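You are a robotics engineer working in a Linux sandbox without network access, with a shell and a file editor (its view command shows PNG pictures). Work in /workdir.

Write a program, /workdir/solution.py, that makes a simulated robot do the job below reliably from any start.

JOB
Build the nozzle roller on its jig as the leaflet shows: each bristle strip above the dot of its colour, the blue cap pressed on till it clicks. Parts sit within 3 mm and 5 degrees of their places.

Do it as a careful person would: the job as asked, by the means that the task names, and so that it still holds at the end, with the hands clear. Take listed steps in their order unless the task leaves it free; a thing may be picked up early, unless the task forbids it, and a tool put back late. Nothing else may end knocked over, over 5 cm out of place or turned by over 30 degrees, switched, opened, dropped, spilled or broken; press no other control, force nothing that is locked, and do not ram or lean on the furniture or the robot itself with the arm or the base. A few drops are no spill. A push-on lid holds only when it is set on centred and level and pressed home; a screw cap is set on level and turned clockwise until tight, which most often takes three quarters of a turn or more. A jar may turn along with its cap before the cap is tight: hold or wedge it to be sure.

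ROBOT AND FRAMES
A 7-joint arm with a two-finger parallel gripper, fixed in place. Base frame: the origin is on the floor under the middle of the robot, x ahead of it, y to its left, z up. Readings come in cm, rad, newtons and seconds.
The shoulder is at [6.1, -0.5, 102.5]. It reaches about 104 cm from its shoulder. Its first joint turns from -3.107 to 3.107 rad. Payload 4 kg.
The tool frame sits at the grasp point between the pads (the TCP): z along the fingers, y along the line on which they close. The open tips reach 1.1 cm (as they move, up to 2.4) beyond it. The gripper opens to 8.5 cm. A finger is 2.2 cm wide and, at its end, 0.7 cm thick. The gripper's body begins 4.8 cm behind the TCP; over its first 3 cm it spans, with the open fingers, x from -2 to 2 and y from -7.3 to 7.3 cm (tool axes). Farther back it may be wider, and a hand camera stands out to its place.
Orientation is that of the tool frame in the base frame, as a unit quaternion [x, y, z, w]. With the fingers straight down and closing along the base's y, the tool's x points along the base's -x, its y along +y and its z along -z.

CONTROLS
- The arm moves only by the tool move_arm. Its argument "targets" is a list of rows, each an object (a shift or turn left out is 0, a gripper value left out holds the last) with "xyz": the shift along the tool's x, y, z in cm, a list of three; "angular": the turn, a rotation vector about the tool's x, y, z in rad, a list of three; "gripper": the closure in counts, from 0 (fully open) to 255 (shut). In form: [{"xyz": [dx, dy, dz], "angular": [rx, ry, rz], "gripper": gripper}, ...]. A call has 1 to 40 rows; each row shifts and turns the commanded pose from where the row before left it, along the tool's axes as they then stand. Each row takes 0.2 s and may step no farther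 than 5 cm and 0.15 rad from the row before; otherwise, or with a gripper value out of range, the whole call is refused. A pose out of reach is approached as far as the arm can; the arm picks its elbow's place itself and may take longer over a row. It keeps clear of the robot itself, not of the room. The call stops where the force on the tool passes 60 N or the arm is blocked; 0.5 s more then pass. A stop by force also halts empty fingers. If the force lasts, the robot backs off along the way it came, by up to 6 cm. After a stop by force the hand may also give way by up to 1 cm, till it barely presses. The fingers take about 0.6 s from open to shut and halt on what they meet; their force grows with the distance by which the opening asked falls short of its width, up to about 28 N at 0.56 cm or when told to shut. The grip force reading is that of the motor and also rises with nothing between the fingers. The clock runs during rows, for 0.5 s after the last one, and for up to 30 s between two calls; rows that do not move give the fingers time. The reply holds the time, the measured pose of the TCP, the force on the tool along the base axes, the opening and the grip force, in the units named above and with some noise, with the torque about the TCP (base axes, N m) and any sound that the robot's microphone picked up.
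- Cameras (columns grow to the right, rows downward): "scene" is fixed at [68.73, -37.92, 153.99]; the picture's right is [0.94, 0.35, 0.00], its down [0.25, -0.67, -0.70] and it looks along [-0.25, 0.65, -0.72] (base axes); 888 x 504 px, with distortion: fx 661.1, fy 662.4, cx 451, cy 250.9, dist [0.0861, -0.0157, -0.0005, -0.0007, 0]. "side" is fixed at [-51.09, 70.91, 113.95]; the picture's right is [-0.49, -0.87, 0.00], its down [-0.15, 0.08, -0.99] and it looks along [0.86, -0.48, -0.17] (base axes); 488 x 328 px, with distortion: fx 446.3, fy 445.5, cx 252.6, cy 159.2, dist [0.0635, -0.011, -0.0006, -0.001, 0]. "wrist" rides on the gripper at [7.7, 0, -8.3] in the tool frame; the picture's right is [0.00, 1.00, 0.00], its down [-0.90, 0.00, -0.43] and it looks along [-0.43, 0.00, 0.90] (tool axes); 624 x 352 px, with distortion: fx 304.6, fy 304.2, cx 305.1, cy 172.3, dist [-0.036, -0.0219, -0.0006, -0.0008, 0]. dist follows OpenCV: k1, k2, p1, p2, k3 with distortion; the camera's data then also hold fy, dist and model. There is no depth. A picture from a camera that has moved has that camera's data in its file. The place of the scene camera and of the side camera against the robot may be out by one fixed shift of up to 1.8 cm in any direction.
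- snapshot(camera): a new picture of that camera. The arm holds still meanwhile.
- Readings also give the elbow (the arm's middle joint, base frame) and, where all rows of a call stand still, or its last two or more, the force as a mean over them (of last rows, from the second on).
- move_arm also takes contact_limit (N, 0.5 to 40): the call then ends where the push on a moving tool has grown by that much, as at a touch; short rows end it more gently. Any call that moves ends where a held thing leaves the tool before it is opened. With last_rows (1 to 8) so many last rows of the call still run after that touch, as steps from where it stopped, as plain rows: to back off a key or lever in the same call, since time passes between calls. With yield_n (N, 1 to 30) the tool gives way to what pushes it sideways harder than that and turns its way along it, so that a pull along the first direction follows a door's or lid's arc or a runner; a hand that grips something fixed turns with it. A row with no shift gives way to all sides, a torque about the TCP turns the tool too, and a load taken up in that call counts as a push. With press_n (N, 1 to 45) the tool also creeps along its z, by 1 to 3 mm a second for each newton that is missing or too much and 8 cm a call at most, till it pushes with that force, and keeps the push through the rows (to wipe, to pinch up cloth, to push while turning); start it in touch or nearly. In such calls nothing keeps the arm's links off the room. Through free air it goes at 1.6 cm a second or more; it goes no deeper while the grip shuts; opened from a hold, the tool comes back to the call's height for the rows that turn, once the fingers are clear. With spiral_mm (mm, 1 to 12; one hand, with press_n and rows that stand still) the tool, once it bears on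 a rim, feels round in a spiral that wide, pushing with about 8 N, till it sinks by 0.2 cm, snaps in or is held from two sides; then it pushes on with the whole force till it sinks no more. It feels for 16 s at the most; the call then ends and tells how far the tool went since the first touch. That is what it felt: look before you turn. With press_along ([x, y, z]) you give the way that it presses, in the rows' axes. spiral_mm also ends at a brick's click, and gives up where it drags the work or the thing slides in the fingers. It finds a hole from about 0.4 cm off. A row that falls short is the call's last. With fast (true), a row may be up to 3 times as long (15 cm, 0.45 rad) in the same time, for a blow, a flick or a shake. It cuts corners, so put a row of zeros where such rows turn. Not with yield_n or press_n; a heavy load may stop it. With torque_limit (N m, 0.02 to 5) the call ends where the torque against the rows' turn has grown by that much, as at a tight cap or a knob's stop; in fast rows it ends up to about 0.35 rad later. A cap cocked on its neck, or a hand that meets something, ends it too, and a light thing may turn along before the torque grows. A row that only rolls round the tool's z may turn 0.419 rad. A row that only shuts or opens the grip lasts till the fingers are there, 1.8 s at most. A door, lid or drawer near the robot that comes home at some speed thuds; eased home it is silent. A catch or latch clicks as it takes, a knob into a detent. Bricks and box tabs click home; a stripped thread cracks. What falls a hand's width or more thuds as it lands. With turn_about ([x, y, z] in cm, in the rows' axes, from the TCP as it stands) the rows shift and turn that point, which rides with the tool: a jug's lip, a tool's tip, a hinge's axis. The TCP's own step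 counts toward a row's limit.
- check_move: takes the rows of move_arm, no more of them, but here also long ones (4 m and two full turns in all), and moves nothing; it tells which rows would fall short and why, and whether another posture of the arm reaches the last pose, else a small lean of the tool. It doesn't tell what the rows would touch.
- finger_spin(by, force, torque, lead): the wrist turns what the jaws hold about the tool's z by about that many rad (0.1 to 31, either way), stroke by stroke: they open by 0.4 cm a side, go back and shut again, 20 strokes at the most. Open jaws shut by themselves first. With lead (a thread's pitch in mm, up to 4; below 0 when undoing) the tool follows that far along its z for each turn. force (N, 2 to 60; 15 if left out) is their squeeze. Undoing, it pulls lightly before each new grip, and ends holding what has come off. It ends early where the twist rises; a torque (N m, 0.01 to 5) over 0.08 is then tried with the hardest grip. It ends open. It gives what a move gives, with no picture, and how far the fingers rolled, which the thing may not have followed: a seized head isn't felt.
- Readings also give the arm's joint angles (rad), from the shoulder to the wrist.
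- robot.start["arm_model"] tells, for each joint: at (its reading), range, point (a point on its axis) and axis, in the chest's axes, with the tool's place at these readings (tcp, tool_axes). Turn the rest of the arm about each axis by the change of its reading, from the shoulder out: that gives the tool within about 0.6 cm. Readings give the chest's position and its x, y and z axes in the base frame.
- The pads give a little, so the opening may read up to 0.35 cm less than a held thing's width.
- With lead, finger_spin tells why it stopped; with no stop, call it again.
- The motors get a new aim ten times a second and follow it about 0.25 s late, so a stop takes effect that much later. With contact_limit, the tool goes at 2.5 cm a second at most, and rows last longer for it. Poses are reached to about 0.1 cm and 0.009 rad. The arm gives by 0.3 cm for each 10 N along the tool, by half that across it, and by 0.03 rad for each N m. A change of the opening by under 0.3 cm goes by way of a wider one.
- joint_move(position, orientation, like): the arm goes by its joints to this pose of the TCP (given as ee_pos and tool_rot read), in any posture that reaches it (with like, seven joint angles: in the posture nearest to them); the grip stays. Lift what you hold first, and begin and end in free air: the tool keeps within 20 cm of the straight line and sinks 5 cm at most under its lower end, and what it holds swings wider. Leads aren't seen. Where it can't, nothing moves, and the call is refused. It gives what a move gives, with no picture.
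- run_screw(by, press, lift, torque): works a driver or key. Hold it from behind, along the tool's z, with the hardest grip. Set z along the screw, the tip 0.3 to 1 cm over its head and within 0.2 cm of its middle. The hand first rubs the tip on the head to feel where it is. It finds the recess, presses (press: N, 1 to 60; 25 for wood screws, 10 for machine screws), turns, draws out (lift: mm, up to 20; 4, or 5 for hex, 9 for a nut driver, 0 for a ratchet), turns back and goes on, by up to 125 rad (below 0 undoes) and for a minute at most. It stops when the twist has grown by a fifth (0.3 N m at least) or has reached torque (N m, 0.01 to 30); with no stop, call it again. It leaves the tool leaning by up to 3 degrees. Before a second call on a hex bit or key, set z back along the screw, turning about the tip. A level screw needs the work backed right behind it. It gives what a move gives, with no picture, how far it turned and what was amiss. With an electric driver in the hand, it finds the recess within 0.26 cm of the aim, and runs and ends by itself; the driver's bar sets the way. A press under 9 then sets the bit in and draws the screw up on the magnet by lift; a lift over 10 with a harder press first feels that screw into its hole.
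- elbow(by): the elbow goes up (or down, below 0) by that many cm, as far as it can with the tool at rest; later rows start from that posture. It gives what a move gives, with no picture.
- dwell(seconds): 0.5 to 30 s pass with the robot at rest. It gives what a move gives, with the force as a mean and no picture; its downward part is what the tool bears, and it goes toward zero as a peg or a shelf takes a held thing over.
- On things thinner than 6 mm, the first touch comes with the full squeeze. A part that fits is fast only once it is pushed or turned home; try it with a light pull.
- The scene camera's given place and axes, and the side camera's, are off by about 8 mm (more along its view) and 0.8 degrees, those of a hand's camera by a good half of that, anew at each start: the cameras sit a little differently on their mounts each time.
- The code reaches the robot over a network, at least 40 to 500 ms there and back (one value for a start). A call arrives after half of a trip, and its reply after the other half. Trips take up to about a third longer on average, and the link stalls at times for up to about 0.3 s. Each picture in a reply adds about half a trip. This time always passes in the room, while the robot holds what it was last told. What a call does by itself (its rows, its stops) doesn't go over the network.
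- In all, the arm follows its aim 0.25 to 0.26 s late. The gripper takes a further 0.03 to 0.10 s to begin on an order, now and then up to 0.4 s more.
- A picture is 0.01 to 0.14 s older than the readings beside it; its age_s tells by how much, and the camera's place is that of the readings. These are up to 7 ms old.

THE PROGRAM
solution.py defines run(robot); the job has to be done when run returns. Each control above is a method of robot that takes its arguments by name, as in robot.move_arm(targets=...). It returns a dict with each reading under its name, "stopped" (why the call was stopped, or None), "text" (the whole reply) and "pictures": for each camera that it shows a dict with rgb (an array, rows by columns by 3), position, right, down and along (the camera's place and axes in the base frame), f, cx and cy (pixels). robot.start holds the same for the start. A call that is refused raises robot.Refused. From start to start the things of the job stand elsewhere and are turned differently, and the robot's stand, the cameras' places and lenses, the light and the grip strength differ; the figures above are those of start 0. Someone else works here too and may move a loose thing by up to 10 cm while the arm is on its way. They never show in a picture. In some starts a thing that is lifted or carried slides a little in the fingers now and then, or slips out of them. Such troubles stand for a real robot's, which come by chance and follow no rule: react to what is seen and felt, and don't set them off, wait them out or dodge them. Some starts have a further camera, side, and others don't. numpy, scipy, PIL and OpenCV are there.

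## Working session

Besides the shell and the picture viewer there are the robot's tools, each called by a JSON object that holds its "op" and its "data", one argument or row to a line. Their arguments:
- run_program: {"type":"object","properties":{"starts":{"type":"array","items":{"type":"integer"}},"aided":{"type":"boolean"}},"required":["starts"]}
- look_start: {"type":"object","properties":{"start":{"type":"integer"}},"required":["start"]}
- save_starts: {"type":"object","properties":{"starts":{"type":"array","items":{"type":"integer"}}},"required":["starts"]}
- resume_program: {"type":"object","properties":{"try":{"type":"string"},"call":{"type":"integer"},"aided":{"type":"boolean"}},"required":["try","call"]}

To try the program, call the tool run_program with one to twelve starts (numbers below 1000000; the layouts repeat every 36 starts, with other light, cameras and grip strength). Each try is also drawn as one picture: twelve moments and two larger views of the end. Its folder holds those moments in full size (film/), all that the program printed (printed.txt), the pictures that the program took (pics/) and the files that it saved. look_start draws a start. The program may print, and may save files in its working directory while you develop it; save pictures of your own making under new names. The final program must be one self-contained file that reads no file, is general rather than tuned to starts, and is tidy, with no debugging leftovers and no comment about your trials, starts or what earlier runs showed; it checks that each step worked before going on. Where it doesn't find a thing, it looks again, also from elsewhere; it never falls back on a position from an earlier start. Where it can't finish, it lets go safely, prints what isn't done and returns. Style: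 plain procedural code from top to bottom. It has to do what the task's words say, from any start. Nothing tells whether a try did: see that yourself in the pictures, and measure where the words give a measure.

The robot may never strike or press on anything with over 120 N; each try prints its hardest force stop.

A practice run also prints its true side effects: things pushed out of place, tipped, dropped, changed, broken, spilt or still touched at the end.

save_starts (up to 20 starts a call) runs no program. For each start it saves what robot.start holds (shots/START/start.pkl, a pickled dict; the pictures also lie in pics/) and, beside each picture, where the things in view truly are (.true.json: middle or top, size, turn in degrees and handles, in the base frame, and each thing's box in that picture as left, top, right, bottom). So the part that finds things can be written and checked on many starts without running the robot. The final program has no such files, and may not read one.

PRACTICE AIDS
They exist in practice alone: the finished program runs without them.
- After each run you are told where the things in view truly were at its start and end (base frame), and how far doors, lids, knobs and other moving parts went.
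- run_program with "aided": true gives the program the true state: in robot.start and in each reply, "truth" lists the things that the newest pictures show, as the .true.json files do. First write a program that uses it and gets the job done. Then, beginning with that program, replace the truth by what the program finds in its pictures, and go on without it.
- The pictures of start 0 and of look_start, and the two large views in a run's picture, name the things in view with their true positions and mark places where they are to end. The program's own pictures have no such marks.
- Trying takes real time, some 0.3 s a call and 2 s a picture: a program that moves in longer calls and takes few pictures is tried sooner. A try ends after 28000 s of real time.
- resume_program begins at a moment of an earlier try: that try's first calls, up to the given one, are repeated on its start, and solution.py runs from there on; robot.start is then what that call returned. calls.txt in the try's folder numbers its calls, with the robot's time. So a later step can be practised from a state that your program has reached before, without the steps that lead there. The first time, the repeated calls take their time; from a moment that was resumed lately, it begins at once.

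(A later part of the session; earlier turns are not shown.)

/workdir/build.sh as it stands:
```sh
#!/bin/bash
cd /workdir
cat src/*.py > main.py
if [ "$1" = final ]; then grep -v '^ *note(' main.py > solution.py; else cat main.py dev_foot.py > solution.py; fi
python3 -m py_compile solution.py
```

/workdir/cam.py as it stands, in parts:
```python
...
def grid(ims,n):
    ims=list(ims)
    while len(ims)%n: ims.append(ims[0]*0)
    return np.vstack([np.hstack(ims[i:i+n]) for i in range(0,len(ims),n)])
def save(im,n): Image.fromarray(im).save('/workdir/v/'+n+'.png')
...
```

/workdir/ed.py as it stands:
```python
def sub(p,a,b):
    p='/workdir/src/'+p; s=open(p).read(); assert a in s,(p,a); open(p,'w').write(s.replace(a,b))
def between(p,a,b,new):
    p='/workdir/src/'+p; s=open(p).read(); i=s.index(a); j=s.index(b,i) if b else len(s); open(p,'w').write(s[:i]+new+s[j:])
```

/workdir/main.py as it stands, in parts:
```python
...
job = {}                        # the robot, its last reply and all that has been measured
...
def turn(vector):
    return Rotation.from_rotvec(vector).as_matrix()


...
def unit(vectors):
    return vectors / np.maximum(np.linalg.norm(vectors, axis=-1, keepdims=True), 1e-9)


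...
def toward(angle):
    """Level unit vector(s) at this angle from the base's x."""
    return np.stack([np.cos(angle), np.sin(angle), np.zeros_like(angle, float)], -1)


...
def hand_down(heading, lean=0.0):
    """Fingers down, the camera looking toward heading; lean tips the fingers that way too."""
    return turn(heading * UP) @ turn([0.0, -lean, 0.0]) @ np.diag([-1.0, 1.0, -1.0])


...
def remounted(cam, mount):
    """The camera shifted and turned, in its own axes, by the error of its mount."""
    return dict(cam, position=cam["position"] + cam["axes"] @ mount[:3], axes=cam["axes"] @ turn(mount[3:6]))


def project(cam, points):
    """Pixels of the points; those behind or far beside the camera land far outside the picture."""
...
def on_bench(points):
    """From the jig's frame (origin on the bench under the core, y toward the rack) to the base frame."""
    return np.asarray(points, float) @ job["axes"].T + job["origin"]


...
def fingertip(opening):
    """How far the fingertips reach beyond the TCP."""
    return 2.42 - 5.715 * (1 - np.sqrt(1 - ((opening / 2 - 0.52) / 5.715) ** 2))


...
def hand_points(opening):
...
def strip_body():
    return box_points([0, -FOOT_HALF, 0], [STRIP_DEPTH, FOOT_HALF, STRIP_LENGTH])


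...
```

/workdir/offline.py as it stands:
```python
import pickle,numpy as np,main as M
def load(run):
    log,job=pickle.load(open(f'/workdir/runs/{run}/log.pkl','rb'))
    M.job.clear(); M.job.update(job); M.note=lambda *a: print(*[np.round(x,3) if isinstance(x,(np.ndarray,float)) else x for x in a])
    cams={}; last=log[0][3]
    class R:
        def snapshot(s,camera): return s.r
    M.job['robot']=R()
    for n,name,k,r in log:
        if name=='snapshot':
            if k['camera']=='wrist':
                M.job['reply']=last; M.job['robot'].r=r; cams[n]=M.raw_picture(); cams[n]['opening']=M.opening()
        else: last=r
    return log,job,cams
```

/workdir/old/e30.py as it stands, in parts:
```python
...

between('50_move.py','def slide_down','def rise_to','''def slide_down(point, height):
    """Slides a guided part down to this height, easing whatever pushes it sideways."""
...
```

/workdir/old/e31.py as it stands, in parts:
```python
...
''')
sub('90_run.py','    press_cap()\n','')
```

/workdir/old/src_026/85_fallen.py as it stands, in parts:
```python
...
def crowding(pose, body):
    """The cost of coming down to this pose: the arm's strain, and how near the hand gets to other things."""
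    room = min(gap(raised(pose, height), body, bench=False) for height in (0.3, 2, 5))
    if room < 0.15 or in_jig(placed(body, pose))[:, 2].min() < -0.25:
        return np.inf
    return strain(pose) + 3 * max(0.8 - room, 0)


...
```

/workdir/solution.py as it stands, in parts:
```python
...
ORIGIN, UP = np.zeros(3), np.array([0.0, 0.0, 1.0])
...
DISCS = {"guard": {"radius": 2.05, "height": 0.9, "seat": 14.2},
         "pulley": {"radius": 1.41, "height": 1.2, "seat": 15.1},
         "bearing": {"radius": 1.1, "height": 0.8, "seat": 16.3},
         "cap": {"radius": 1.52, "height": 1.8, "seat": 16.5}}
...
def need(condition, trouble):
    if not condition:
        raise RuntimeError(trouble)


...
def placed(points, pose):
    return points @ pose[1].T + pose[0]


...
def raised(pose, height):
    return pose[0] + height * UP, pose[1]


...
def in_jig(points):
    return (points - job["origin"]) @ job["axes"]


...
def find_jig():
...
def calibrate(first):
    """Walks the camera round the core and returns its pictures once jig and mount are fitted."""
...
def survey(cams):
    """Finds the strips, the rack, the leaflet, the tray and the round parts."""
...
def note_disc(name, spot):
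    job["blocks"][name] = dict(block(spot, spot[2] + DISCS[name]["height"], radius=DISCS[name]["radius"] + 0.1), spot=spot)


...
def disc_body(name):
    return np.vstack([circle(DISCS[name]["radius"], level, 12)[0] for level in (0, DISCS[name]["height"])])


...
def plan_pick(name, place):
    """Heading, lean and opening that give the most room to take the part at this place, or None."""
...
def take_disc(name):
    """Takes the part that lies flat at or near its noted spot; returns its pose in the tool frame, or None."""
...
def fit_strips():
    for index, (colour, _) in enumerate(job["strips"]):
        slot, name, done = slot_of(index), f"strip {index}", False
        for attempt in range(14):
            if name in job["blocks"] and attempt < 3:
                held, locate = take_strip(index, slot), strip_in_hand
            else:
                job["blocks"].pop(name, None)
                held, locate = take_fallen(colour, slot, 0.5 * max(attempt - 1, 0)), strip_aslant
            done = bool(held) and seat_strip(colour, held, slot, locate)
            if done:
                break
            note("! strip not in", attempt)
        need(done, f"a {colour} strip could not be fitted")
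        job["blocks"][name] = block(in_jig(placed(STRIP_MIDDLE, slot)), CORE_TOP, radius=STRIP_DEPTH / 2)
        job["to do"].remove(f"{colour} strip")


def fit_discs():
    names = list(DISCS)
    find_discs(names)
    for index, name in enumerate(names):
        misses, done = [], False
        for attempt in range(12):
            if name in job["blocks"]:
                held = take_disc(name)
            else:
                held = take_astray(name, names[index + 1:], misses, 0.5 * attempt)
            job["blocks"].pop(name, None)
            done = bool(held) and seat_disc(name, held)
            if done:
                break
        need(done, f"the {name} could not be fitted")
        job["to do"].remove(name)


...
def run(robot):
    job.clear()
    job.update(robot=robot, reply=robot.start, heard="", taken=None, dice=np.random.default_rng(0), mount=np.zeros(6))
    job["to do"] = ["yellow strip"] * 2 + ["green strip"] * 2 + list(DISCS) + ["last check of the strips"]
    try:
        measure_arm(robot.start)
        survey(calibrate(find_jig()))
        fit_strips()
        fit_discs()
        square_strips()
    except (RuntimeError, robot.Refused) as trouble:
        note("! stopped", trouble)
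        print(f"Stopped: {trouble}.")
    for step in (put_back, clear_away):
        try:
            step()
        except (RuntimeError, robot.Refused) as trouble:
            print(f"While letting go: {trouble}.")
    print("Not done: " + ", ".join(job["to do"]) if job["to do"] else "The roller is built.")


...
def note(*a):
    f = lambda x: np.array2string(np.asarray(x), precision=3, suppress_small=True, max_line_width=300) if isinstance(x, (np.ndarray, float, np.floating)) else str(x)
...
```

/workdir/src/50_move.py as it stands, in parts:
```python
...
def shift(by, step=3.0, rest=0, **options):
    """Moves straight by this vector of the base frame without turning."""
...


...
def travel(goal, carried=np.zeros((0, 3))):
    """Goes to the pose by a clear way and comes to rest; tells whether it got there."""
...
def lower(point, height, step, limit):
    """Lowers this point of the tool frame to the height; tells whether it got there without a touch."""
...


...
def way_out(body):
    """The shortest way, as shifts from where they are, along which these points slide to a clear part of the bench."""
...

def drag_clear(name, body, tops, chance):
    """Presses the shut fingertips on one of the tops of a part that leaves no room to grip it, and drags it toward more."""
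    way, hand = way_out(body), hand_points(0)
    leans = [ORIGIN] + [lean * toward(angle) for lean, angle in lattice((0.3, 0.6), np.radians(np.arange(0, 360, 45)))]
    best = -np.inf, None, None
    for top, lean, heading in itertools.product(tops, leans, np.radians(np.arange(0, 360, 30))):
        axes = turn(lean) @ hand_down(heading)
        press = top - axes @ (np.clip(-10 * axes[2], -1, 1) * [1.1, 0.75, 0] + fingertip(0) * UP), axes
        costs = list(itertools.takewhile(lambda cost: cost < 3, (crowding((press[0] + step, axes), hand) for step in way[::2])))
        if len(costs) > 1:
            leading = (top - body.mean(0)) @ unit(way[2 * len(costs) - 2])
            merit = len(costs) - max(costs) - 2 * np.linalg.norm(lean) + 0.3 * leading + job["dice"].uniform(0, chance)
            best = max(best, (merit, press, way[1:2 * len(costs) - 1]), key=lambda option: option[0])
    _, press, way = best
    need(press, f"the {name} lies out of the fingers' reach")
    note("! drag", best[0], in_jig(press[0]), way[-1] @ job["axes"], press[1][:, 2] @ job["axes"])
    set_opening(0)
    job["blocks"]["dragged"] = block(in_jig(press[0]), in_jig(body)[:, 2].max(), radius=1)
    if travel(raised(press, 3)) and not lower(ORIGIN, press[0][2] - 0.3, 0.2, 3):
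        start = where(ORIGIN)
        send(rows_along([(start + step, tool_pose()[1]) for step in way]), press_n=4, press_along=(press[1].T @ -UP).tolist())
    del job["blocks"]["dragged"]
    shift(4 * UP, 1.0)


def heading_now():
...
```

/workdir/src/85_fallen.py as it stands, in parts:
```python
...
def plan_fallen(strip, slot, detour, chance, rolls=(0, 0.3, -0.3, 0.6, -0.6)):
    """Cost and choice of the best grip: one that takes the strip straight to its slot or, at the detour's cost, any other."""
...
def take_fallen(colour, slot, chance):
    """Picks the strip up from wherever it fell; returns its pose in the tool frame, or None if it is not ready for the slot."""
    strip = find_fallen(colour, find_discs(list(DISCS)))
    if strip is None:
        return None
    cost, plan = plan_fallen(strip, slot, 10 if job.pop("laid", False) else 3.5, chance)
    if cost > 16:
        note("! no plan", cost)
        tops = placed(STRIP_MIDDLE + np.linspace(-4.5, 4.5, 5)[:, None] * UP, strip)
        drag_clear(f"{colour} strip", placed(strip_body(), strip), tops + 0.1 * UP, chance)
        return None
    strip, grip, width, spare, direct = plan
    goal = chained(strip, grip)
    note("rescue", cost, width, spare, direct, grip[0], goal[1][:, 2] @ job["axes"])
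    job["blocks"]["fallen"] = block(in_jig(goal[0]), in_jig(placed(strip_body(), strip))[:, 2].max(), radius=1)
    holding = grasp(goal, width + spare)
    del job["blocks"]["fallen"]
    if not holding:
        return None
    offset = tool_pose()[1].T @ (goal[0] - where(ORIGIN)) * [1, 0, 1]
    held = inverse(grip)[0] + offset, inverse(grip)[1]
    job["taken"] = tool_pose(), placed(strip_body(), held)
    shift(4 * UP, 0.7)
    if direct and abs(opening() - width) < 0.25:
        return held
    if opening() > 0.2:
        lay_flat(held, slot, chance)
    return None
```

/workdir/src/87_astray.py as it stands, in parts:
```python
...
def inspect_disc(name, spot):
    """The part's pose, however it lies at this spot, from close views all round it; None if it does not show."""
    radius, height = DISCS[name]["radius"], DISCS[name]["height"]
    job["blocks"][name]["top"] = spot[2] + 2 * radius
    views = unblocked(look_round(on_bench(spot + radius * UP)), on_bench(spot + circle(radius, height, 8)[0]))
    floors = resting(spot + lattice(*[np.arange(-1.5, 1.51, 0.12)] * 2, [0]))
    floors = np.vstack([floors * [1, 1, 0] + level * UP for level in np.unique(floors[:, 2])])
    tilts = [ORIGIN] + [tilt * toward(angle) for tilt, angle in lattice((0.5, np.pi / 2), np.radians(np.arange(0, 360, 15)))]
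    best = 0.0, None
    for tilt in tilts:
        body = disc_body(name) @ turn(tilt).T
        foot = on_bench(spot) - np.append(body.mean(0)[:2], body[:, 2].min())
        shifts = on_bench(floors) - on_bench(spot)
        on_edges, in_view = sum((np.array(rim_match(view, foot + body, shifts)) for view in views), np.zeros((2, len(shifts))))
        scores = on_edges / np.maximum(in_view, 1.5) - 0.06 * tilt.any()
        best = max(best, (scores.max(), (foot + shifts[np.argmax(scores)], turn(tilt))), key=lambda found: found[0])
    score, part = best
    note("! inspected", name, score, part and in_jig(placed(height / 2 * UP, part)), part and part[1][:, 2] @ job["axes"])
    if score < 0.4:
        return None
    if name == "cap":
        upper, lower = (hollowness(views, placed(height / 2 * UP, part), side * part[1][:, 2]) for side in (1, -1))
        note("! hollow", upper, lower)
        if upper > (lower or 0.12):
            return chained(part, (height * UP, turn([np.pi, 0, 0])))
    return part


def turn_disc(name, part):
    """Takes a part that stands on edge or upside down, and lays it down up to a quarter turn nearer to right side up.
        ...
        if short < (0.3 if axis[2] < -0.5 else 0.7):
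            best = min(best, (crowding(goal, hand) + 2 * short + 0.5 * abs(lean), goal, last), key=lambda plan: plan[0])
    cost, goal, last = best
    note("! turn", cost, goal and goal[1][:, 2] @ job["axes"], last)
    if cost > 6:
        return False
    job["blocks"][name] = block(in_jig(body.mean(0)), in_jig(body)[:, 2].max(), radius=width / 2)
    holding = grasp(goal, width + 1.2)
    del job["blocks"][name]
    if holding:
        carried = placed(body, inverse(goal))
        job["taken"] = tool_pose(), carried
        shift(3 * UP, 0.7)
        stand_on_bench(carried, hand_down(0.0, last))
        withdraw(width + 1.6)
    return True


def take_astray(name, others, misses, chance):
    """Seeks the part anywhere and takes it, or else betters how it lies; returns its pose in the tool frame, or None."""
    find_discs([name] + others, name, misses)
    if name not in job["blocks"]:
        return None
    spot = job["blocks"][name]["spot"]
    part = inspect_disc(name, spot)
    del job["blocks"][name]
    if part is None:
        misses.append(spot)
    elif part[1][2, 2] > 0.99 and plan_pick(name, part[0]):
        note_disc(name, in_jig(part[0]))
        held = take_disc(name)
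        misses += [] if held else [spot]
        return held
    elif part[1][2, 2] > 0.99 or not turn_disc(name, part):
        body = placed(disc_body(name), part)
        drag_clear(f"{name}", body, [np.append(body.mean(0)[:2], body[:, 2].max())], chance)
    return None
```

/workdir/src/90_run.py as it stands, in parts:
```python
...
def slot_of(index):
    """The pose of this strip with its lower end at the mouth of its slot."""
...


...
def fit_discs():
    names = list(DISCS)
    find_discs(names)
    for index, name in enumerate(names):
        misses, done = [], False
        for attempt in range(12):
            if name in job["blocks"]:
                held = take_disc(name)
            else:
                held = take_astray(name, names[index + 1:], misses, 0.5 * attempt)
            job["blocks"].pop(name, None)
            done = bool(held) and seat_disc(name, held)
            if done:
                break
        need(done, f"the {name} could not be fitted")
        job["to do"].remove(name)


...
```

{"op": "run_program", "data": {
  "starts": [3,14,25],
  "aided": true
}}

```text
start 3: the program ran to its end; ended at 871 s after 302 calls; force stops 0; side effects: none; picture: runs/027_start3/film.png
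truly, at the start (base frame, cm): yellow bristle strip middle [48.4, 30.8, 78.5], turned -45.0 degrees; green bristle strip middle [55.5, 37.8, 78.5], turned -45.0 degrees; yellow bristle strip middle [59.0, 41.4, 78.5], turned -45.0 degrees; green bristle strip middle [52.0, 34.3, 78.5], turned -45.0 degrees; red thread guard middle [68.7, 18.3, 72.4], turned 108.0 degrees; white toothed pulley middle [65.3, 9.3, 72.6], turned 114.0 degrees; sealed bearing middle [55.2, 22.3, 72.4], turned 24.0 degrees; blue bearing cap middle [56.5, 28.9, 72.9], turned 13.0 degrees; red belt middle [26.1, 49.4, 74.1], turned -45.0 degrees; electric cross screwdriver middle [45.2, 65.0, 87.9], turned -45.0 degrees; red scrap tray middle [40.9, 45.1, 73.2], turned -45.0 degrees; cross head screw middle [28.1, 62.9, 78.1], turned -45.0 degrees
truly, at the end (base frame, cm): yellow bristle strip middle [48.4, 30.8, 78.5], turned -45.0 degrees; green bristle strip middle [55.5, 37.8, 78.5], turned -45.0 degrees; yellow bristle strip middle [59.0, 41.4, 78.5], turned -45.0 degrees; green bristle strip middle [52.0, 34.3, 78.5], turned -45.0 degrees; red thread guard middle [68.5, 10.3, 72.4], turned -43.0 degrees; white toothed pulley middle [64.6, 10.2, 73.4], turned -4.0 degrees; sealed bearing middle [52.5, 19.9, 73.0], turned -120.0 degrees; blue bearing cap middle [54.6, 11.2, 73.5], turned 28.0 degrees; leaflet middle [77.5, 42.5, 86.8], turned -40.0 degrees
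truly, parts that move: way bar (green end pushed in: it drives in; red: o slides from -5 (shut) to 5 (open) mm: -5 at the start, -5 to -5 on the way, -5 at the end; electric cross screwdriver shaft turns from 0 (shut) to 360 (open) degrees: 0 at the start, 0 to 0 on the way, 0 at the end
Stopped: guard.
Not done: yellow strip, yellow strip, green strip, green strip, guard, pulley, bearing, cap, last check of the strips

start 14: the program ran to its end; ended at 1091 s after 471 calls; force stops 0; side effects: none; picture: runs/027_start14/film.png
truly, at the start (base frame, cm): yellow bristle strip middle [44.9, 34.3, 78.5], turned -45.0 degrees; green bristle strip middle [52.0, 41.4, 78.5], turned -45.0 degrees; yellow bristle strip middle [55.5, 44.9, 78.5], turned -45.0 degrees; green bristle strip middle [48.4, 37.8, 78.5], turned -45.0 degrees; red thread guard middle [59.9, 22.0, 72.4], turned 44.0 degrees; white toothed pulley middle [44.5, 26.0, 72.6], turned -114.0 degrees; sealed bearing middle [64.2, 6.4, 72.4], turned 162.0 degrees; blue bearing cap middle [59.5, 12.1, 72.9], turned 41.0 degrees
truly, at the end (base frame, cm): yellow bristle strip middle [44.9, 34.3, 78.5], turned -45.0 degrees; green bristle strip middle [52.0, 41.4, 78.5], turned -45.0 degrees; yellow bristle strip middle [55.5, 44.9, 78.5], turned -45.0 degrees; green bristle strip middle [48.4, 37.8, 78.5], turned -45.0 degrees; red thread guard middle [62.9, 33.3, 86.6], turned -82.0 degrees; white toothed pulley middle [62.9, 33.3, 87.7], turned -139.0 degrees; sealed bearing middle [62.9, 33.2, 88.7], turned -151.0 degrees; blue bearing cap middle [62.9, 33.2, 89.4], turned 93.0 degrees; leaflet middle [67.7, 47.1, 86.8], turned -46.0 degrees; red scrap tray middle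 [37.3, 48.7, 73.2], turned -45.0 degrees; electric cross screwdriver middle [41.6, 68.5, 87.9], turned -45.0 degrees
truly, parts that move: way bar (green end pushed in: it drives in; red: o slides from -5 (shut) to 5 (open) mm: -5 at the start, -5 to -5 on the way, -5 at the end; electric cross screwdriver shaft turns from 0 (shut) to 360 (open) degrees: 0 at the start, 0 to 0 on the way, 0 at the end
Not done: yellow strip, yellow strip, green strip, green strip, last check of the strips

start 25: the program ran to its end; ended at 768 s after 297 calls; force stops 0; side effects: none; picture: runs/027_start25/film.png
truly, at the start (base frame, cm): yellow bristle strip middle [48.4, 23.7, 78.5], turned -45.0 degrees; green bristle strip middle [55.5, 30.8, 78.5], turned -45.0 degrees; yellow bristle strip middle [59.0, 34.3, 78.5], turned -45.0 degrees; green bristle strip middle [52.0, 27.2, 78.5], turned -45.0 degrees; red thread guard middle [59.7, 4.7, 72.4], turned 139.0 degrees; white toothed pulley middle [61.0, 13.3, 72.6], turned -103.0 degrees; sealed bearing middle [55.5, 15.3, 72.4], turned -27.0 degrees; blue bearing cap middle [67.7, 11.2, 72.9], turned 99.0 degrees; red belt middle [26.1, 42.4, 74.1], turned -45.0 degrees
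truly, at the end (base frame, cm): yellow bristle strip middle [48.4, 23.7, 78.5], turned -45.0 degrees; green bristle strip middle [55.5, 30.8, 78.5], turned -45.0 degrees; yellow bristle strip middle [59.0, 34.3, 78.5], turned -45.0 degrees; green bristle strip middle [52.0, 27.2, 78.5], turned -45.0 degrees; red thread guard middle [66.5, 22.6, 86.6], turned -30.0 degrees; white toothed pulley middle [66.4, 22.6, 87.7], turned -58.0 degrees; sealed bearing middle [53.8, 13.9, 73.0], turned -119.0 degrees; blue bearing cap middle [71.4, 7.6, 72.9], turned 100.0 degrees; leaflet middle [71.7, 36.1, 86.8], turned -45.0 degrees; electric cross screwdriver middle [45.2, 57.9, 87.9], turned -45.0 degrees; red scrap tray middle [40.9, 38.1, 73.2], turned -45.0 degrees; way bar (green end pushed in: it drives in; red: o middle [45.5, 58.3, 82.8], slid to -0.5 (shut -0.5, open 0.5); electric cross screwdriver shaft middle [45.1, 57.9, 77.5], turned to 0.0 degrees (shut 0.0, open 360.0)
truly, parts that move: way bar (green end pushed in: it drives in; red: o slides from -5 (shut) to 5 (open) mm: -5 at the start, -5 to -5 on the way, -5 at the end; electric cross screwdriver shaft turns from 0 (shut) to 360 (open) degrees: 0 at the start, 0 to 0 on the way, 0 at the end
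Stopped: the bearing lies out of the fingers' reach.
Not done: yellow strip, yellow strip, green strip, green strip, bearing, cap, last check of the strips
```

```bash
cd /workdir; for d in runs/027*; do echo $d; grep '! \|gripped fallen\|HEARD\|STOP\|CRASH\|discs' $d/notes.txt | sed 's/  */ /g; s/\[ /[/g' | sed -E 's/(gripped fallen [^]]*\][^]]*\]).*/\1/' | cut -c1-135; done
```

```text
runs/027_start14
[42 86s] discs 5 {'guard': (1.0, [-10.1, -5.8, 0.0]), 'pulley': (1.0, [-18.1, 7.9, 0.0]), 'bearing': (0.86, [-18.0, -19.9, 0.0]), 'cap'
[42 86s] ! turn 0.349 [0.368 0.527 -0.766] 0.873
[48 108s] gripped fallen 4.04 [-0.5, -0.8, 4.5] [0.061 -0.048 0.169]
[49 110s] ! stand 0.782 [-13.541 -5.03 3.142]
[54 128s] ! turn 0.349 [0.166 0.621 -0.766] 0.873
[60 146s] gripped fallen 2.86 [-0.3, -0.4, 0.4] [0.005 0.019 0.073]
[61 148s] ! stand 0.937 [-14.465 1.013 2.551]
[66 167s] ! turn 0.349 [-0.526 -0.369 -0.766] 0.873
[72 182s] gripped fallen 0.01 [0.0, 0.4, 2.3] [0.04 0.064 0.162]
[74 185s] ! turn 0.349 [-0.621 -0.167 -0.766] 0.873
[80 196s] gripped fallen 3.09 [0.7, -0.1, 0.5] [-0.007 -0.042 0.007]
[81 198s] ! stand 0.798 [-8.231 -16.234 2.646]
[97 232s] discs 4 {'cap': (0.9, [-7.2, -15.0, 0.0])} [-24. -22.]
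[107 254s] ! inspected cap 0.83 [-7.102 -15.027 1.468] [-0.706 -0.708 0. ]
[107 254s] ! hollow 0.044 0.242
[107 254s] ! truth [-7. -15. 1.5] tilt 87
[107 254s] ! turn 0.516 [-0.353 -0.354 -0.866] 0.92
[114 274s] gripped fallen 3.07 [0.2, 0.1, 1.0] [-0.034 0. 0.096]
[115 275s] ! stand 0.473 [-6.029 -16.032 2.829]
[143 357s] discs 8 {'guard': (0.56, [-13.3, -3.0, 0.0]), 'pulley': (0.0, False), 'bearing': (0.7, [-19.0, -20.5, 0.0]), 'cap': (1.0, [-
[153 388s] ! inspected guard 0.909 [-13.108 -3.03 1.98 ] [-0.258 -0.966 0. ]
[153 388s] ! truth [-13. -2.9 2. ] tilt 90
[153 388s] ! turn 0.349 [0.166 0.621 -0.766] 0.873
[159 402s] gripped fallen 4.2 [0.1, -0.2, 0.7] [-0.049 0.005 0.009]
[160 404s] ! stand 0.592 [-12.662 -7.733 2.236]
[188 484s] discs 8 {'guard': (1.0, [-13.2, -8.8, 0.0]), 'pulley': (0.0, False), 'bearing': (0.78, [-19.0, -20.5, 0.0]), 'cap': (1.0, [-
[198 514s] ! inspected guard 0.957 [-13.213 -8.877 0.45 ] [0. 0. 1.]
[198 514s] ! truth [-13.1 -8.8 0.4] tilt 0
[238 591s] discs 5 {'pulley': (0.6, [-15.2, 3.0, 0.0]), 'bearing': (0.67, [-19.0, -20.5, 0.0]), 'cap': (1.0, [-5.2, -15.0, 0.0])} [-34.
[248 618s] ! inspected pulley 0.638 [-15.123 3.084 1.362] [0.26 -0.966 0. ]
[248 618s] ! truth [-15. 3. 1.4] tilt 90
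[248 618s] ! turn 0.349 [-0.167 0.621 -0.766] 0.873
[254 632s] gripped fallen 2.88 [0.2, -0.5, 0.3] [0.025 0.002 -0.019]
[255 633s] ! stand 0.736 [-15.365 1.63 2.236]
[275 688s] discs 5 {'pulley': (1.0, [-15.0, 2.9, 0.0]), 'bearing': (0.75, [-19.0, -20.5, 0.0]), 'cap': (1.0, [-5.2, -15.0, 0.0])} [-34.
[285 715s] ! inspected pulley 0.842 [-15.108 2.969 0.6 ] [0. 0. 1.]
[285 715s] ! truth [-15. 2.9 0.6] tilt 0
[322 780s] discs 4 {'bearing': (0.73, [-19.1, -20.5, 0.0]), 'cap': (1.0, [-5.2, -14.9, 0.0])} [-24. -40.]
[332 807s] ! inspected bearing 0.911 [-19.004 -20.512 0.4 ] [0. 0. 1.]
[332 807s] ! truth [-19. -20.4 0.4] tilt 0
[369 871s] discs 4 {'cap': (1.0, [-5.2, -15.0, 0.0])} [-24.5 -40. ]
[379 893s] ! inspected cap 0.896 [-5.162 -15.072 0.9 ] [0. 0. 1.]
[379 893s] ! hollow 0.438 0.
[379 893s] ! truth [-5. -15. 0.9] tilt 180
[379 893s] ! turn 0.349 [0.057 -0.64 -0.766] 0.873
[385 911s] gripped fallen 3.06 [0.0, 0.6, 0.8] [0.032 -0.039 0.047]
[386 913s] ! stand 0.546 [-6.231 -16.234 2.692]
[402 948s] discs 4 {'cap': (0.86, [-5.4, -14.7, 0.0])} [-24. -22.]
[412 971s] ! inspected cap 0.833 [-5.308 -14.721 1.468] [-0.706 -0.708 0. ]
[412 971s] ! hollow 0.208 0.069
[412 971s] ! truth [-5.3 -14.6 1.5] tilt 90
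[412 971s] ! turn 0.778 [-0.242 -0.242 -0.94 ] 0.92
[418 990s] gripped fallen 3.03 [0.3, -0.3, -0.5] [-0.018 0.026 0.031]
[419 991s] ! stand 0.451 [-4.029 -16.032 2.829]
[435 1024s] discs 4 {'cap': (1.0, [-3.7, -15.5, 0.0])} [-24. -23.]
[445 1047s] ! inspected cap 0.902 [-3.655 -15.538 0.9 ] [0. 0. 1.]
[445 1047s] ! hollow 0.033 0.
[445 1047s] ! truth [-3.6 -15.5 0.9] tilt 0
[468 1084s] HEARD snap
runs/027_start25
[42 89s] discs 4 {'guard': (0.89, [-17.4, -7.8, 0.0]), 'pulley': (0.95, [-10.4, -2.8, 0.0]), 'bearing': (0.92, [-12.9, 2.7, 0.0]), 'cap
[42 89s] ! turn 0.349 [-0.368 -0.527 -0.766] 0.873
[49 114s] gripped fallen 4.01 [0.1, 0.5, 0.7] [0.087 0.075 0.002]
[50 116s] ! stand 0.55 [-18.484 -10.487 3.142]
[54 129s] ! turn 0.349 [0.526 0.369 -0.766] 0.873
[60 147s] gripped fallen 2.82 [-0.3, 0.0, -0.8] [-0.032 0.068 -0.064]
[61 149s] ! stand 1.184 [-15.53 -7.988 2.594]
[65 164s] ! turn 0.349 [0.368 0.527 -0.766] 0.873
[71 181s] gripped fallen 2.2 [-0.1, 0.0, 0.5] [0.007 0.065 0.045]
[72 183s] ! stand 0.695 [-14.405 0.79 2.311]
[77 202s] ! turn 0.349 [0.526 0.369 -0.766] 0.873
[83 218s] gripped fallen 0. [-0.2, 0.1, 0.2] [-0.046 0.05 -0.1 ]
[97 242s] discs 4 {'cap': (1.0, [-7.1, -14.0, 0.0])} [-23.5 -36.5]
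[107 266s] ! inspected cap 0.939 [-7.12 -14.136 0.9 ] [0. 0. 1.]
[107 266s] ! hollow 0.028 0.
[107 266s] ! truth [-7.1 -14.1 0.9] tilt 0
[131 336s] discs 8 {'guard': (0.56, [-17.6, -9.4, 0.0]), 'pulley': (0.64, [-15.2, -8.5, 0.0]), 'bearing': (0.37, [-15.2, 2.8, 0.0]), 'c
[141 368s] ! inspected guard 0.875 [-17.661 -9.227 1.98 ] [-0.706 -0.708 0. ]
[141 368s] ! truth [-17.7 -9.2 2. ] tilt 90
[141 368s] ! turn 0.349 [0.454 0.455 -0.766] 0.873
[147 383s] gripped fallen 4.22 [-0.1, -1.0, 0.3] [0.085 0.063 -0.028]
[148 385s] ! stand 2.195 [0.074 -12.928 2.236]
[177 476s] discs 8 {'guard': (1.0, [0.9, -12.0, 0.0]), 'pulley': (0.63, [-15.3, -8.6, 0.0]), 'bearing': (0.37, [-15.2, 2.7, 0.0]), 'cap
[187 508s] ! inspected guard 0.938 [0.82 -12.036 0.45 ] [0. 0. 1.]
[187 508s] ! truth [0.9 -11.9 0.4] tilt 0
[225 578s] discs 4 {'pulley': (0.98, [-15.3, -8.6, 0.0]), 'bearing': (0.7, [-14.9, 3.0, 0.0]), 'cap': (1.0, [-7.1, -13.9, 0.0])} [-16.5
[235 604s] ! inspected pulley 0.807 [-15.349 -8.617 0.6 ] [0. 0. 1.]
[235 604s] ! truth [-15.3 -8.5 0.6] tilt 180
[286 730s] discs 8 {'bearing': (0.43, [3.7, -0.1, 1.2]), 'cap': (1.0, [-7.2, -14.1, 0.0])} [-31.5 -40. ]
[296 760s] ! inspected bearing 0.502 [4.134 0.078 1.6 ] [0. 0. 1.]
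[296 760s] ! truth [-15.1 2.8 1. ] tilt 90
[296 760s] ! stopped the bearing lies out of the fingers' reach
runs/027_start3
[42 85s] discs 5 {'guard': (1.0, [-6.5, -9.7, 0.0]), 'pulley': (1.0, [-15.2, -13.7, 0.0]), 'bearing': (0.83, [-13.2, 2.8, 0.0]), 'cap':
[42 85s] ! turn 0.349 [0.526 0.37 -0.766] 0.873
[48 107s] gripped fallen 4.08 [0.8, 1.4, -0.3] [0.109 -0.044 -0.028]
[49 108s] ! stand 0.935 [-6.483 -16.488 3.142]
[54 126s] ! turn 0.349 [-0.368 -0.527 -0.766] 0.873
[60 140s] gripped fallen 2.88 [0.4, 0.5, 0.5] [-0.019 -0.068 -0.075]
[61 141s] ! stand 0.494 [-16.452 -13.457 2.594]
[65 154s] ! turn 0.349 [0.368 0.527 -0.766] 0.873
[72 173s] gripped fallen 2.1 [0.4, 0.4, 0.4] [-0.05 -0.029 -0.035]
[73 175s] ! stand 0.722 [-16.404 0.791 2.311]
[77 192s] ! turn 2.486 [0.469 0.33 -0.819] 0.92
[83 209s] gripped fallen 3.08 [0.1, 0.9, 0.7] [-0.031 -0.091 0.092]
[84 210s] ! stand 1.921 [-12.234 -10.238 2.829]
[85 210s] STOP stopped in row 12: the held thing left the tool [-9.1 3.4 14.1]
[85 210s] HEARD thud
[112 298s] discs 8 {'guard': (0.55, [-4.8, -15.1, 0.0]), 'pulley': (0.0, False), 'bearing': (0.53, [-16.6, 3.1, 0.0]), 'cap': (0.91, [-
[122 329s] ! inspected guard 0.833 [-4.775 -15.374 1.98 ] [-0.706 -0.708 0. ]
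[122 329s] ! truth [-4.7 -15.3 2. ] tilt 90
[122 329s] ! turn 0.349 [0.454 0.455 -0.766] 0.873
[128 343s] gripped fallen 4.2 [-0.1, -0.3, -0.1] [0.016 -0.03 0.002]
[129 345s] ! stand 0.754 [-12.663 -13.733 2.236]
[158 437s] discs 8 {'guard': (1.0, [-12.9, -14.3, 0.0]), 'pulley': (0.0, False), 'bearing': (0.51, [-16.6, 3.2, 0.0]), 'cap': (0.95, [-
[168 467s] ! inspected guard 0.884 [-12.986 -14.326 0.45 ] [0. 0. 1.]
[168 467s] ! truth [-12.9 -14.3 0.4] tilt 0
[203 557s] discs 8 {'guard': (0.7, [-12.2, -15.1, 0.0]), 'pulley': (0.0, False), 'bearing': (0.48, [-16.8, 3.0, 0.0]), 'cap': (0.95, [-
[213 588s] ! inspected guard 0.888 [-12.231 -15.179 0.45 ] [0. 0. 1.]
[213 588s] ! truth [-12.2 -15.2 0.4] tilt 0
[247 701s] discs 8 {'guard': (0.49, [-12.2, -15.1, 0.0]), 'pulley': (0.0, False), 'bearing': (0.51, [-16.6, 3.1, 0.0]), 'cap': (0.95, [
[257 737s] ! inspected guard 0.898 [-12.227 -15.183 0.45 ] [0. 0. 1.]
[257 737s] ! truth [-12.2 -15.2 0.4] tilt 0
[291 833s] discs 8 {'guard': (0.44, [-11.9, -12.5, 0.0]), 'pulley': (0.0, False), 'bearing': (0.52, [-16.7, 3.0, 0.0]), 'cap': (0.94, [
[301 866s] ! inspected guard 0.399 [-12.4 -13.742 1.98 ] [0.261 -0.965 0. ]
[301 866s] ! truth [-12.2 -15.2 0.4] tilt 0
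[301 866s] ! stopped guard
```

```bash
cd /workdir && cat > u49.py <<'E'
from offline import *
import cam as C, cv2, sys
T=[('027_start25',235,(-15.35,-8.6,0.6)),('027_start14',285,(-15.1,2.97,0.6)),('027_start14',248,(-15.1,3.08,1.4)),('027_start14',153,(-13.1,-3.03,2)),('027_start14',379,(-5.16,-15.07,.9)),('027_start14',412,(-5.3,-14.7,1.5))]
ims=[]; last=None
for run,n,p in T:
    if run!=last: log,job,cams=load(run); last=run
    cs=[M.remounted(cams[k],job['mount']) for k in sorted(cams) if k<=n][-5:]
    for c in cs:
        u,v=np.round(M.project(c,M.on_bench(p))).astype(int)
        im=cv2.copyMakeBorder(np.clip(c['rgb'],0,255).astype(np.uint8),900,900,900,900,cv2.BORDER_CONSTANT)[v+900-33:v+900+33,u+900-33:u+900+33]
        ims.append(cv2.resize(im,(200,200),interpolation=cv2.INTER_CUBIC))
C.save(C.grid(ims,5),'a')
E
rm -f v/a.png; python3 u49.py
```

```text
(no output)
```

View /workdir/v/a.png

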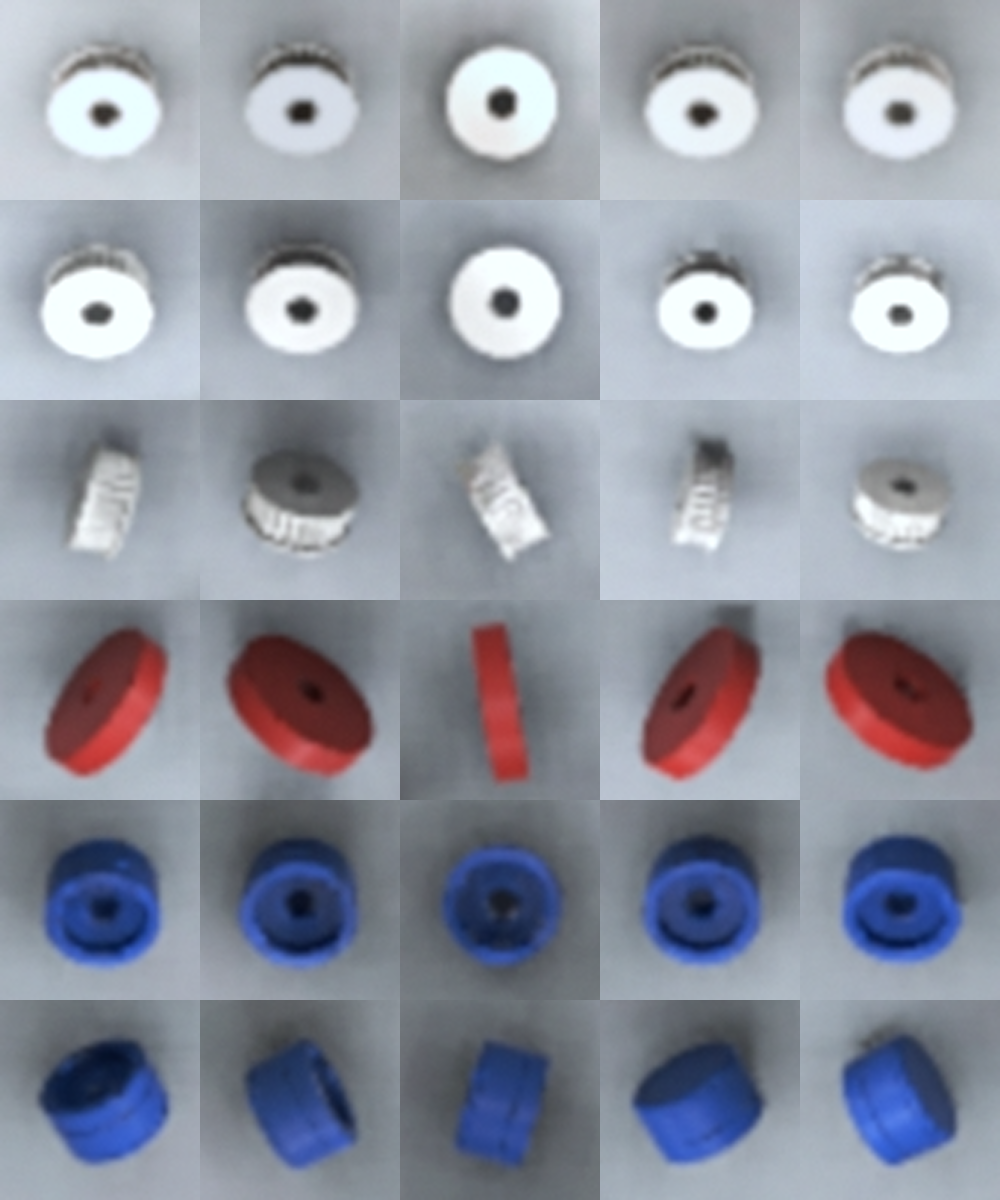

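```bash
cd /workdir && cat > p.py <<'E'
from ed import *
sub('87_astray.py','score < 0.4:','score < 0.53:')
sub('50_move.py','''def drag_clear(name, body, tops, chance):
    """Presses the shut fingertips on one of the tops of a part that leaves no room to grip it, and drags it toward more."""''','''def drag_clear(body, tops, chance):
    """Drags a part that leaves no room to grip it, the shut fingertips on one of its tops; tells whether they got there."""''')
sub('50_move.py','''    need(press, f"the {name} lies out of the fingers' reach")
''','''    if press is None:
        note("! no drag")
        return False
''')
sub('50_move.py','''    if travel(raised(press, 3)) and not lower(ORIGIN, press[0][2] - 0.3, 0.2, 3):
        start''','''    touched = travel(raised(press, 3)) and not lower(ORIGIN, press[0][2] - 0.3, 0.2, 3)
    if touched:
        start''')
sub('50_move.py','''    del job["blocks"]["dragged"]
    shift(4 * UP, 1.0)
''','''    del job["blocks"]["dragged"]
    shift(4 * UP, 1.0)
    return touched
''')
sub('85_fallen.py','drag_clear(f"{colour} strip", placed','drag_clear(placed')
between('87_astray.py','    del job["blocks"][name]\n    if part is None',None,'''    del job["blocks"][name]
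    held, flat = None, part is not None and part[1][2, 2] > 0.99
    if flat and plan_pick(name, part[0]):
        note_disc(name, in_jig(part[0]))
        progress = held = take_disc(name)
    elif part:
        body = placed(disc_body(name), part)
        top = np.append(body.mean(0)[:2], body[:, 2].max())
        progress = (not flat and turn_disc(name, part)) or drag_clear(body, [top], chance)
    if not (part and progress):
        misses.append(spot)
    return held
''')
E
python3 p.py && cat > mkres.py <<'E'
# usage: mkres.py RUN first_strip_index  -> appends a resume override to solution.py
import sys,pickle,base64
log,job=pickle.load(open(f'/workdir/runs/{sys.argv[1]}/log.pkl','rb'))
job.pop('reply'); job['heard']=''
import numpy as np
job.setdefault('bench',np.array([-24.,-22.]))
k=int(sys.argv[2]); d=int(sys.argv[3]) if len(sys.argv)>3 else 0
s=open('/workdir/solution.py').read()
s=s.replace('survey(calibrate(find_jig()))',f'job.update(_pk.loads(__import__("base64").b64decode({base64.b64encode(pickle.dumps(job))!r}))); job["to do"] += ["last check of the strips"] * ("last check of the strips" not in job["to do"])')
s=s.replace('for index, (colour, _) in enumerate(job["strips"]):\n        slot',f'for index, (colour, _) in list(enumerate(job["strips"]))[{k}:]:\n        slot')
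s=s.replace('names = list(DISCS)\n',f'names = list(DISCS)[{d}:]\n')
open('/workdir/solution.py','w').write(s)
E
./build.sh && python3 mkres.py 026_start10 2 && python3 -m py_compile solution.py && sed -n '290,294p' runs/026_start10/calls.txt | cut -c1-100
```

```text
290 702.9 s move_arm
291 704.0 s move_arm
292 706.9 s move_arm
293 708.6 s move_arm
294 712.7 s move_arm
```

{"op": "resume_program", "data": {
  "try": "026_start10",
  "call": 292
}}

```text
start 10: the program ran to its end; ended at 1845 s after 360 calls; force stops 0; side effects: none; picture: runs/028_start10/film.png
truly, at the start (base frame, cm): yellow bristle strip middle [44.9, 34.3, 78.5], turned -45.0 degrees; green bristle strip middle [52.0, 41.4, 78.5], turned -45.0 degrees; yellow bristle strip middle [55.5, 44.9, 78.5], turned -45.0 degrees; green bristle strip middle [48.4, 37.8, 78.5], turned -45.0 degrees; red thread guard middle [49.4, 21.5, 72.4], turned 138.0 degrees; white toothed pulley middle [36.4, 33.2, 72.6], turned 141.0 degrees; sealed bearing middle [63.6, 22.7, 72.4], turned 84.0 degrees; blue bearing cap middle [59.2, 17.0, 72.9], turned -80.0 degrees
truly, at the end (base frame, cm): yellow bristle strip middle [56.6, 29.8, 73.2], turned 1.0 degrees; green bristle strip middle [52.1, 41.5, 78.6], turned -45.0 degrees; yellow bristle strip middle [64.4, 31.7, 80.1], turned -46.0 degrees; green bristle strip middle [60.0, 37.4, 73.5], turned -95.0 degrees; red thread guard middle [49.4, 21.5, 72.4], turned 138.0 degrees; white toothed pulley middle [36.4, 33.2, 72.6], turned 141.0 degrees; sealed bearing middle [63.6, 22.7, 72.4], turned 84.0 degrees; blue bearing cap middle [59.2, 17.0, 72.9], turned -80.0 degrees; leaflet middle [68.8, 50.6, 86.8], turned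 -42.0 degrees; red scrap tray middle [37.3, 48.7, 73.2], turned -45.0 degrees
truly, parts that move: way bar (green end pushed in: it drives in; red: o slides from -5 (shut) to 5 (open) mm: -5 at the start, -5 to -5 on the way, -5 at the end; electric cross screwdriver shaft turns from 0 (shut) to 360 (open) degrees: 0 at the start, 0 to 0 on the way, 0 at the end
Stopped: a green strip could not be fitted.
Not done: green strip, green strip, guard, pulley, bearing, cap, last check of the strips
```

```bash
cd /workdir; cat > nb.sh <<'E'
#!/bin/bash
# brief event notes
for d in /workdir/runs/$1*; do echo $d | sed 's/.*\///'; grep '! \|fallen\|HEARD\|STOP\|CRASH\|rescue\|lay \|squared' $d/notes.txt | grep -v snap | sed 's/  */ /g; s/\[ /[/g' | sed -E 's/(gripped fallen [^]]*\][^]]*\]).*/\1/; s/^\[([0-9]+) [0-9]+s\]/\1/; s/([0-9]\.[0-9][0-9])[0-9]/\1/g' | cut -c1-120; done
E
chmod +x nb.sh; ./nb.sh 028
```

```text
028_start10
25 fallen 0.86 0.04 [0.93 4.97 1.64] [0.65 -0.75 0.01] 0.06
25 ! no plan inf
25 ! no drag
25 ! strip not in 0
50 fallen 0.85 0.03 [0.92 4.95 1.57] [0.65 -0.75 0.01 ] -0.14
50 ! no plan inf
50 ! drag -1.70 [-1.84 8.96 4.09] [0.5 -1. 0. ] [0.29 0. -0.95]
54 ! strip not in 1
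79 fallen 0.86 0.04 [0.91 4.99 1.67] [0.65 -0.75 0.01] 0.06
79 ! no plan inf
79 ! no drag
79 ! strip not in 2
104 fallen 0.85 0.03 [0.90 4.95 1.57] [0.65 -0.75 0.01] -0.13
104 ! no plan inf
104 ! drag -0.81 [-1.84 8.98 4.09] [0.5 -1. 0. ] [0.29 0. -0.95]
109 ! strip not in 3
134 fallen 0.86 0.04 [0.90 4.97 1.67] [0.65 -0.75 0.01] 0.07
134 ! no plan inf
134 ! no drag
134 ! strip not in 4
159 fallen 0.84 0.03 [0.88 4.94 1.60] [0.65 -0.76 0.01] -0.13
159 ! no plan inf
159 ! no drag
159 ! strip not in 5
184 fallen 0.86 0.04 [0.89 4.97 1.67] [0.64 -0.76 0.01] 0.07
184 ! no plan inf
184 ! no drag
184 ! strip not in 6
209 fallen 0.85 0.03 [0.88 4.94 1.58] [0.65 -0.75 0.00] -0.13
209 ! no plan inf
209 ! no drag
209 ! strip not in 7
234 fallen 0.86 0.04 [0.90 4.99 1.68 ] [0.64 -0.76 0.01] 0.06
234 ! no plan inf
234 ! no drag
234 ! strip not in 8
259 fallen 0.85 0.03 [0.88 4.94 1.58] [0.65 -0.76 0.01] -0.13
259 ! no plan inf
259 ! no drag
259 ! strip not in 9
284 fallen 0.87 0.04 [0.91 4.98 1.65] [0.65 -0.75 0.01] 0.05
284 ! no plan inf
284 ! no drag
284 ! strip not in 10
309 fallen 0.85 0.03 [0.88 4.96 1.59] [0.65 -0.75 0.01] -0.13
309 ! no plan inf
309 ! no drag
309 ! strip not in 11
334 fallen 0.86 0.04 [0.90 4.97 1.66] [0.65 -0.76 0.01] 0.06
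334 ! no plan inf
334 ! no drag
334 ! strip not in 12
359 fallen 0.85 0.03 [0.89 4.93 1.58] [0.64 -0.76 0.01] -0.13
359 ! no plan inf
359 ! no drag
359 ! strip not in 13
359 ! stopped a green strip could not be fitted
```

```bash
cd /workdir && cat > p.py <<'E'
from ed import *
between('50_move.py','    way, hand = way_out(body)','    _, press, way = best','''    hand, best = hand_points(0), (-np.inf, None, None)
    for top in tops:
        way = way_out(body[np.linalg.norm(body - top, axis=1) < 4.5])
        for lean, side, heading in job["dice"].uniform(0, [0.75, 2 * np.pi, 2 * np.pi], (700, 3)):
            axes = turn(lean * toward(side)) @ hand_down(heading)
            press = top - axes @ (np.clip(-10 * axes[2], -1, 1) * [1.1, 0.75, 0] + fingertip(0) * UP), axes
            costs = (crowding((press[0] + step, axes), hand) for step in way[::2])
            costs = list(itertools.takewhile(lambda cost: cost < 3, costs))
            if len(costs) > 1:
                leading = (top - body.mean(0)) @ unit(way[2 * len(costs) - 2])
                merit = min(len(costs), 8) + 0.5 * (len(costs) - len(way) / 2 + leading) - max(costs) - 2 * lean
                best = max(best, (merit, press, way[1:2 * len(costs) - 1]), key=lambda option: option[0])
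''')
sub('50_move.py','def drag_clear(body, tops, chance)','def drag_clear(body, tops)')
sub('85_fallen.py','np.linspace(-4.5, 4.5, 5)[:, None] * UP','np.outer((-4.8, 0, 4.8), UP)')
sub('85_fallen.py','tops + 0.1 * UP, chance)','tops + 0.1 * UP)')
sub('87_astray.py','[top], chance)','[top])')
sub('87_astray.py','others, misses, chance)','others, misses)')
sub('90_run.py',', misses, 0.5 * attempt)',', misses)')
sub('90_run.py','for attempt in range(12):\n            if name in job["blocks"]:\n                held = take_disc','for _ in range(12):\n            if name in job["blocks"]:\n                held = take_disc')
E
python3 p.py && ./build.sh && cat > u50.py <<'E'
from offline import *
import time,sys
log,job=pickle.load(open('/workdir/runs/026_start10/log.pkl','rb'))
M.job.clear(); M.job.update(job); M.job['bench']=np.array([-24.,-22]); M.note=lambda *a: print('  ',*[np.round(x,2) if isinstance(x,(np.ndarray,float)) else x for x in a])
M.set_opening=lambda w:None; M.travel=lambda *a:False; M.shift=lambda *a,**k:None
slot=M.slot_of(2)
for p,d in [((0.9,4.97,1.6),(0.65,-0.75)),((7.56,5.3,0.4),(0.1,1)),((7.6,11,0.4),(0.05,1)),((7.6,-1,0.4),(0.05,1)),((-1,8.3,0.4),(1,0.02)),((3.5,0,1.6),(0,1)),((2,4,1.6),(1,-.2))]:
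    a=M.turn(np.arctan2(d[1],d[0])*M.UP); a=M.job['axes']@np.column_stack([a[:,1],a[:,2],a[:,0]])
    strip=(M.on_bench(p)-a@M.STRIP_MIDDLE,a)
    t=time.time(); c=M.plan_fallen(strip,slot,3.5,0)[0]; print(p,d,round(c,1),round(time.time()-t,1)); t=time.time()
    tops=M.placed(M.STRIP_MIDDLE+np.outer((-4.8,0,4.8),M.UP),strip)
    M.drag_clear(M.placed(M.strip_body(),strip),tops+0.1*M.UP); print('   t',round(time.time()-t,1))
log,job=pickle.load(open('/workdir/runs/026_start18/log.pkl','rb'))
M.job.clear(); M.job.update(job); M.job['bench']=np.array([-24.,-22]); M.job['blocks'].pop('pulley',None)
for p in [(7.0,2.1,0),(7.0,0,0),(3.6,3.0,1.2),(-3,3,1.2),(0,8,0),(4.4,0,1.2)]:
    body=M.placed(M.disc_body('pulley'),(M.on_bench(p),np.eye(3))); M.plan_pick('pulley',M.on_bench(p))
    M.drag_clear(body,[np.append(body.mean(0)[:2], body[:, 2].max())])
E
python3 u50.py
```

```text
(0.9, 4.97, 1.6) (0.65, -0.75) inf 3.0
   ! drag 4.69 [-1.93  7.97  4.35] [  0. -20.   0.] [ 0.31 -0.04 -0.95]
   t 7.3
(7.56, 5.3, 0.4) (0.1, 1) inf 2.9
   ! drag -11.86 [8.13 9.4  3.16] [-0. -3.  0.] [ 0.32 -0.1  -0.94]
   t 6.9
(7.6, 11, 0.4) (0.05, 1) inf 2.9
   ! drag -8.81 [8.13 6.44 3.12] [-0. -2.  0.] [ 0.17 -0.3  -0.94]
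   t 6.3
(7.6, -1, 0.4) (0.05, 1) inf 2.7
   ! drag 8.85 [ 7.84 -6.13  3.18] [-8.5 -7.5  0. ] [ 0.31  0.26 -0.92]
   t 7.4
(-1, 8.3, 0.4) (1, 0.02) inf 2.9
   ! drag 9.32 [-5.55  8.34  2.91] [-14.5 -23.5   0. ] [ 0.03  0.02 -1.  ]
   t 11.1
(3.5, 0, 1.6) (0, 1) 15.2 2.1
   ! drag 8.35 [ 2.38 -5.    4.19] [-4. -8.  0.] [ 0.23  0.53 -0.82]
   t 6.5
(2, 4, 1.6) (1, -0.2) 8.0 2.2
   ! drag 6.0 [-3.13  5.42  4.24] [ -6.5 -18.5   0. ] [ 0.38  0.16 -0.91]
   t 6.2
   plan pulley [7.  2.1 0. ] (inf, None)
   ! drag 7.02 [7.04 2.19 3.83] [-17.5   3.    0. ] [-0.09 -0.44 -0.89]
   plan pulley [ 7. -0.  0.] (inf, None)
   ! drag 6.77 [6.96 0.14 3.84] [-17.5   5.    0. ] [-0.22 -0.4  -0.89]
   plan pulley [3.6 3.  1.2] (np.float64(2.595189948911223), (np.float64(-1.5707963267948966), np.float64(0.4363323129985824), 4.22))
   ! drag 5.34 [4.15 3.46 5.05] [-14.   2.   0.] [-0.27 -0.61 -0.74]
   plan pulley [-3.   3.   1.2] (np.float64(3.9130708856253174), (np.float64(0.0), np.float64(0.4363323129985824), 4.22))
   ! drag 4.92 [-2.86  3.57  5.08] [-8.  2.  0.] [-0.14 -0.65 -0.75]
   plan pulley [0. 8. 0.] (np.float64(3.902164470115329), (np.float64(-0.8726646259971648), np.float64(0.17453292519943295), 4.22))
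   ! drag 7.56 [0.13 7.72 3.84] [-11.  -3.   0.] [-0.05 -0.33 -0.94]
   plan pulley [4.4 0.  1.2] (inf, None)
   ! no drag
```

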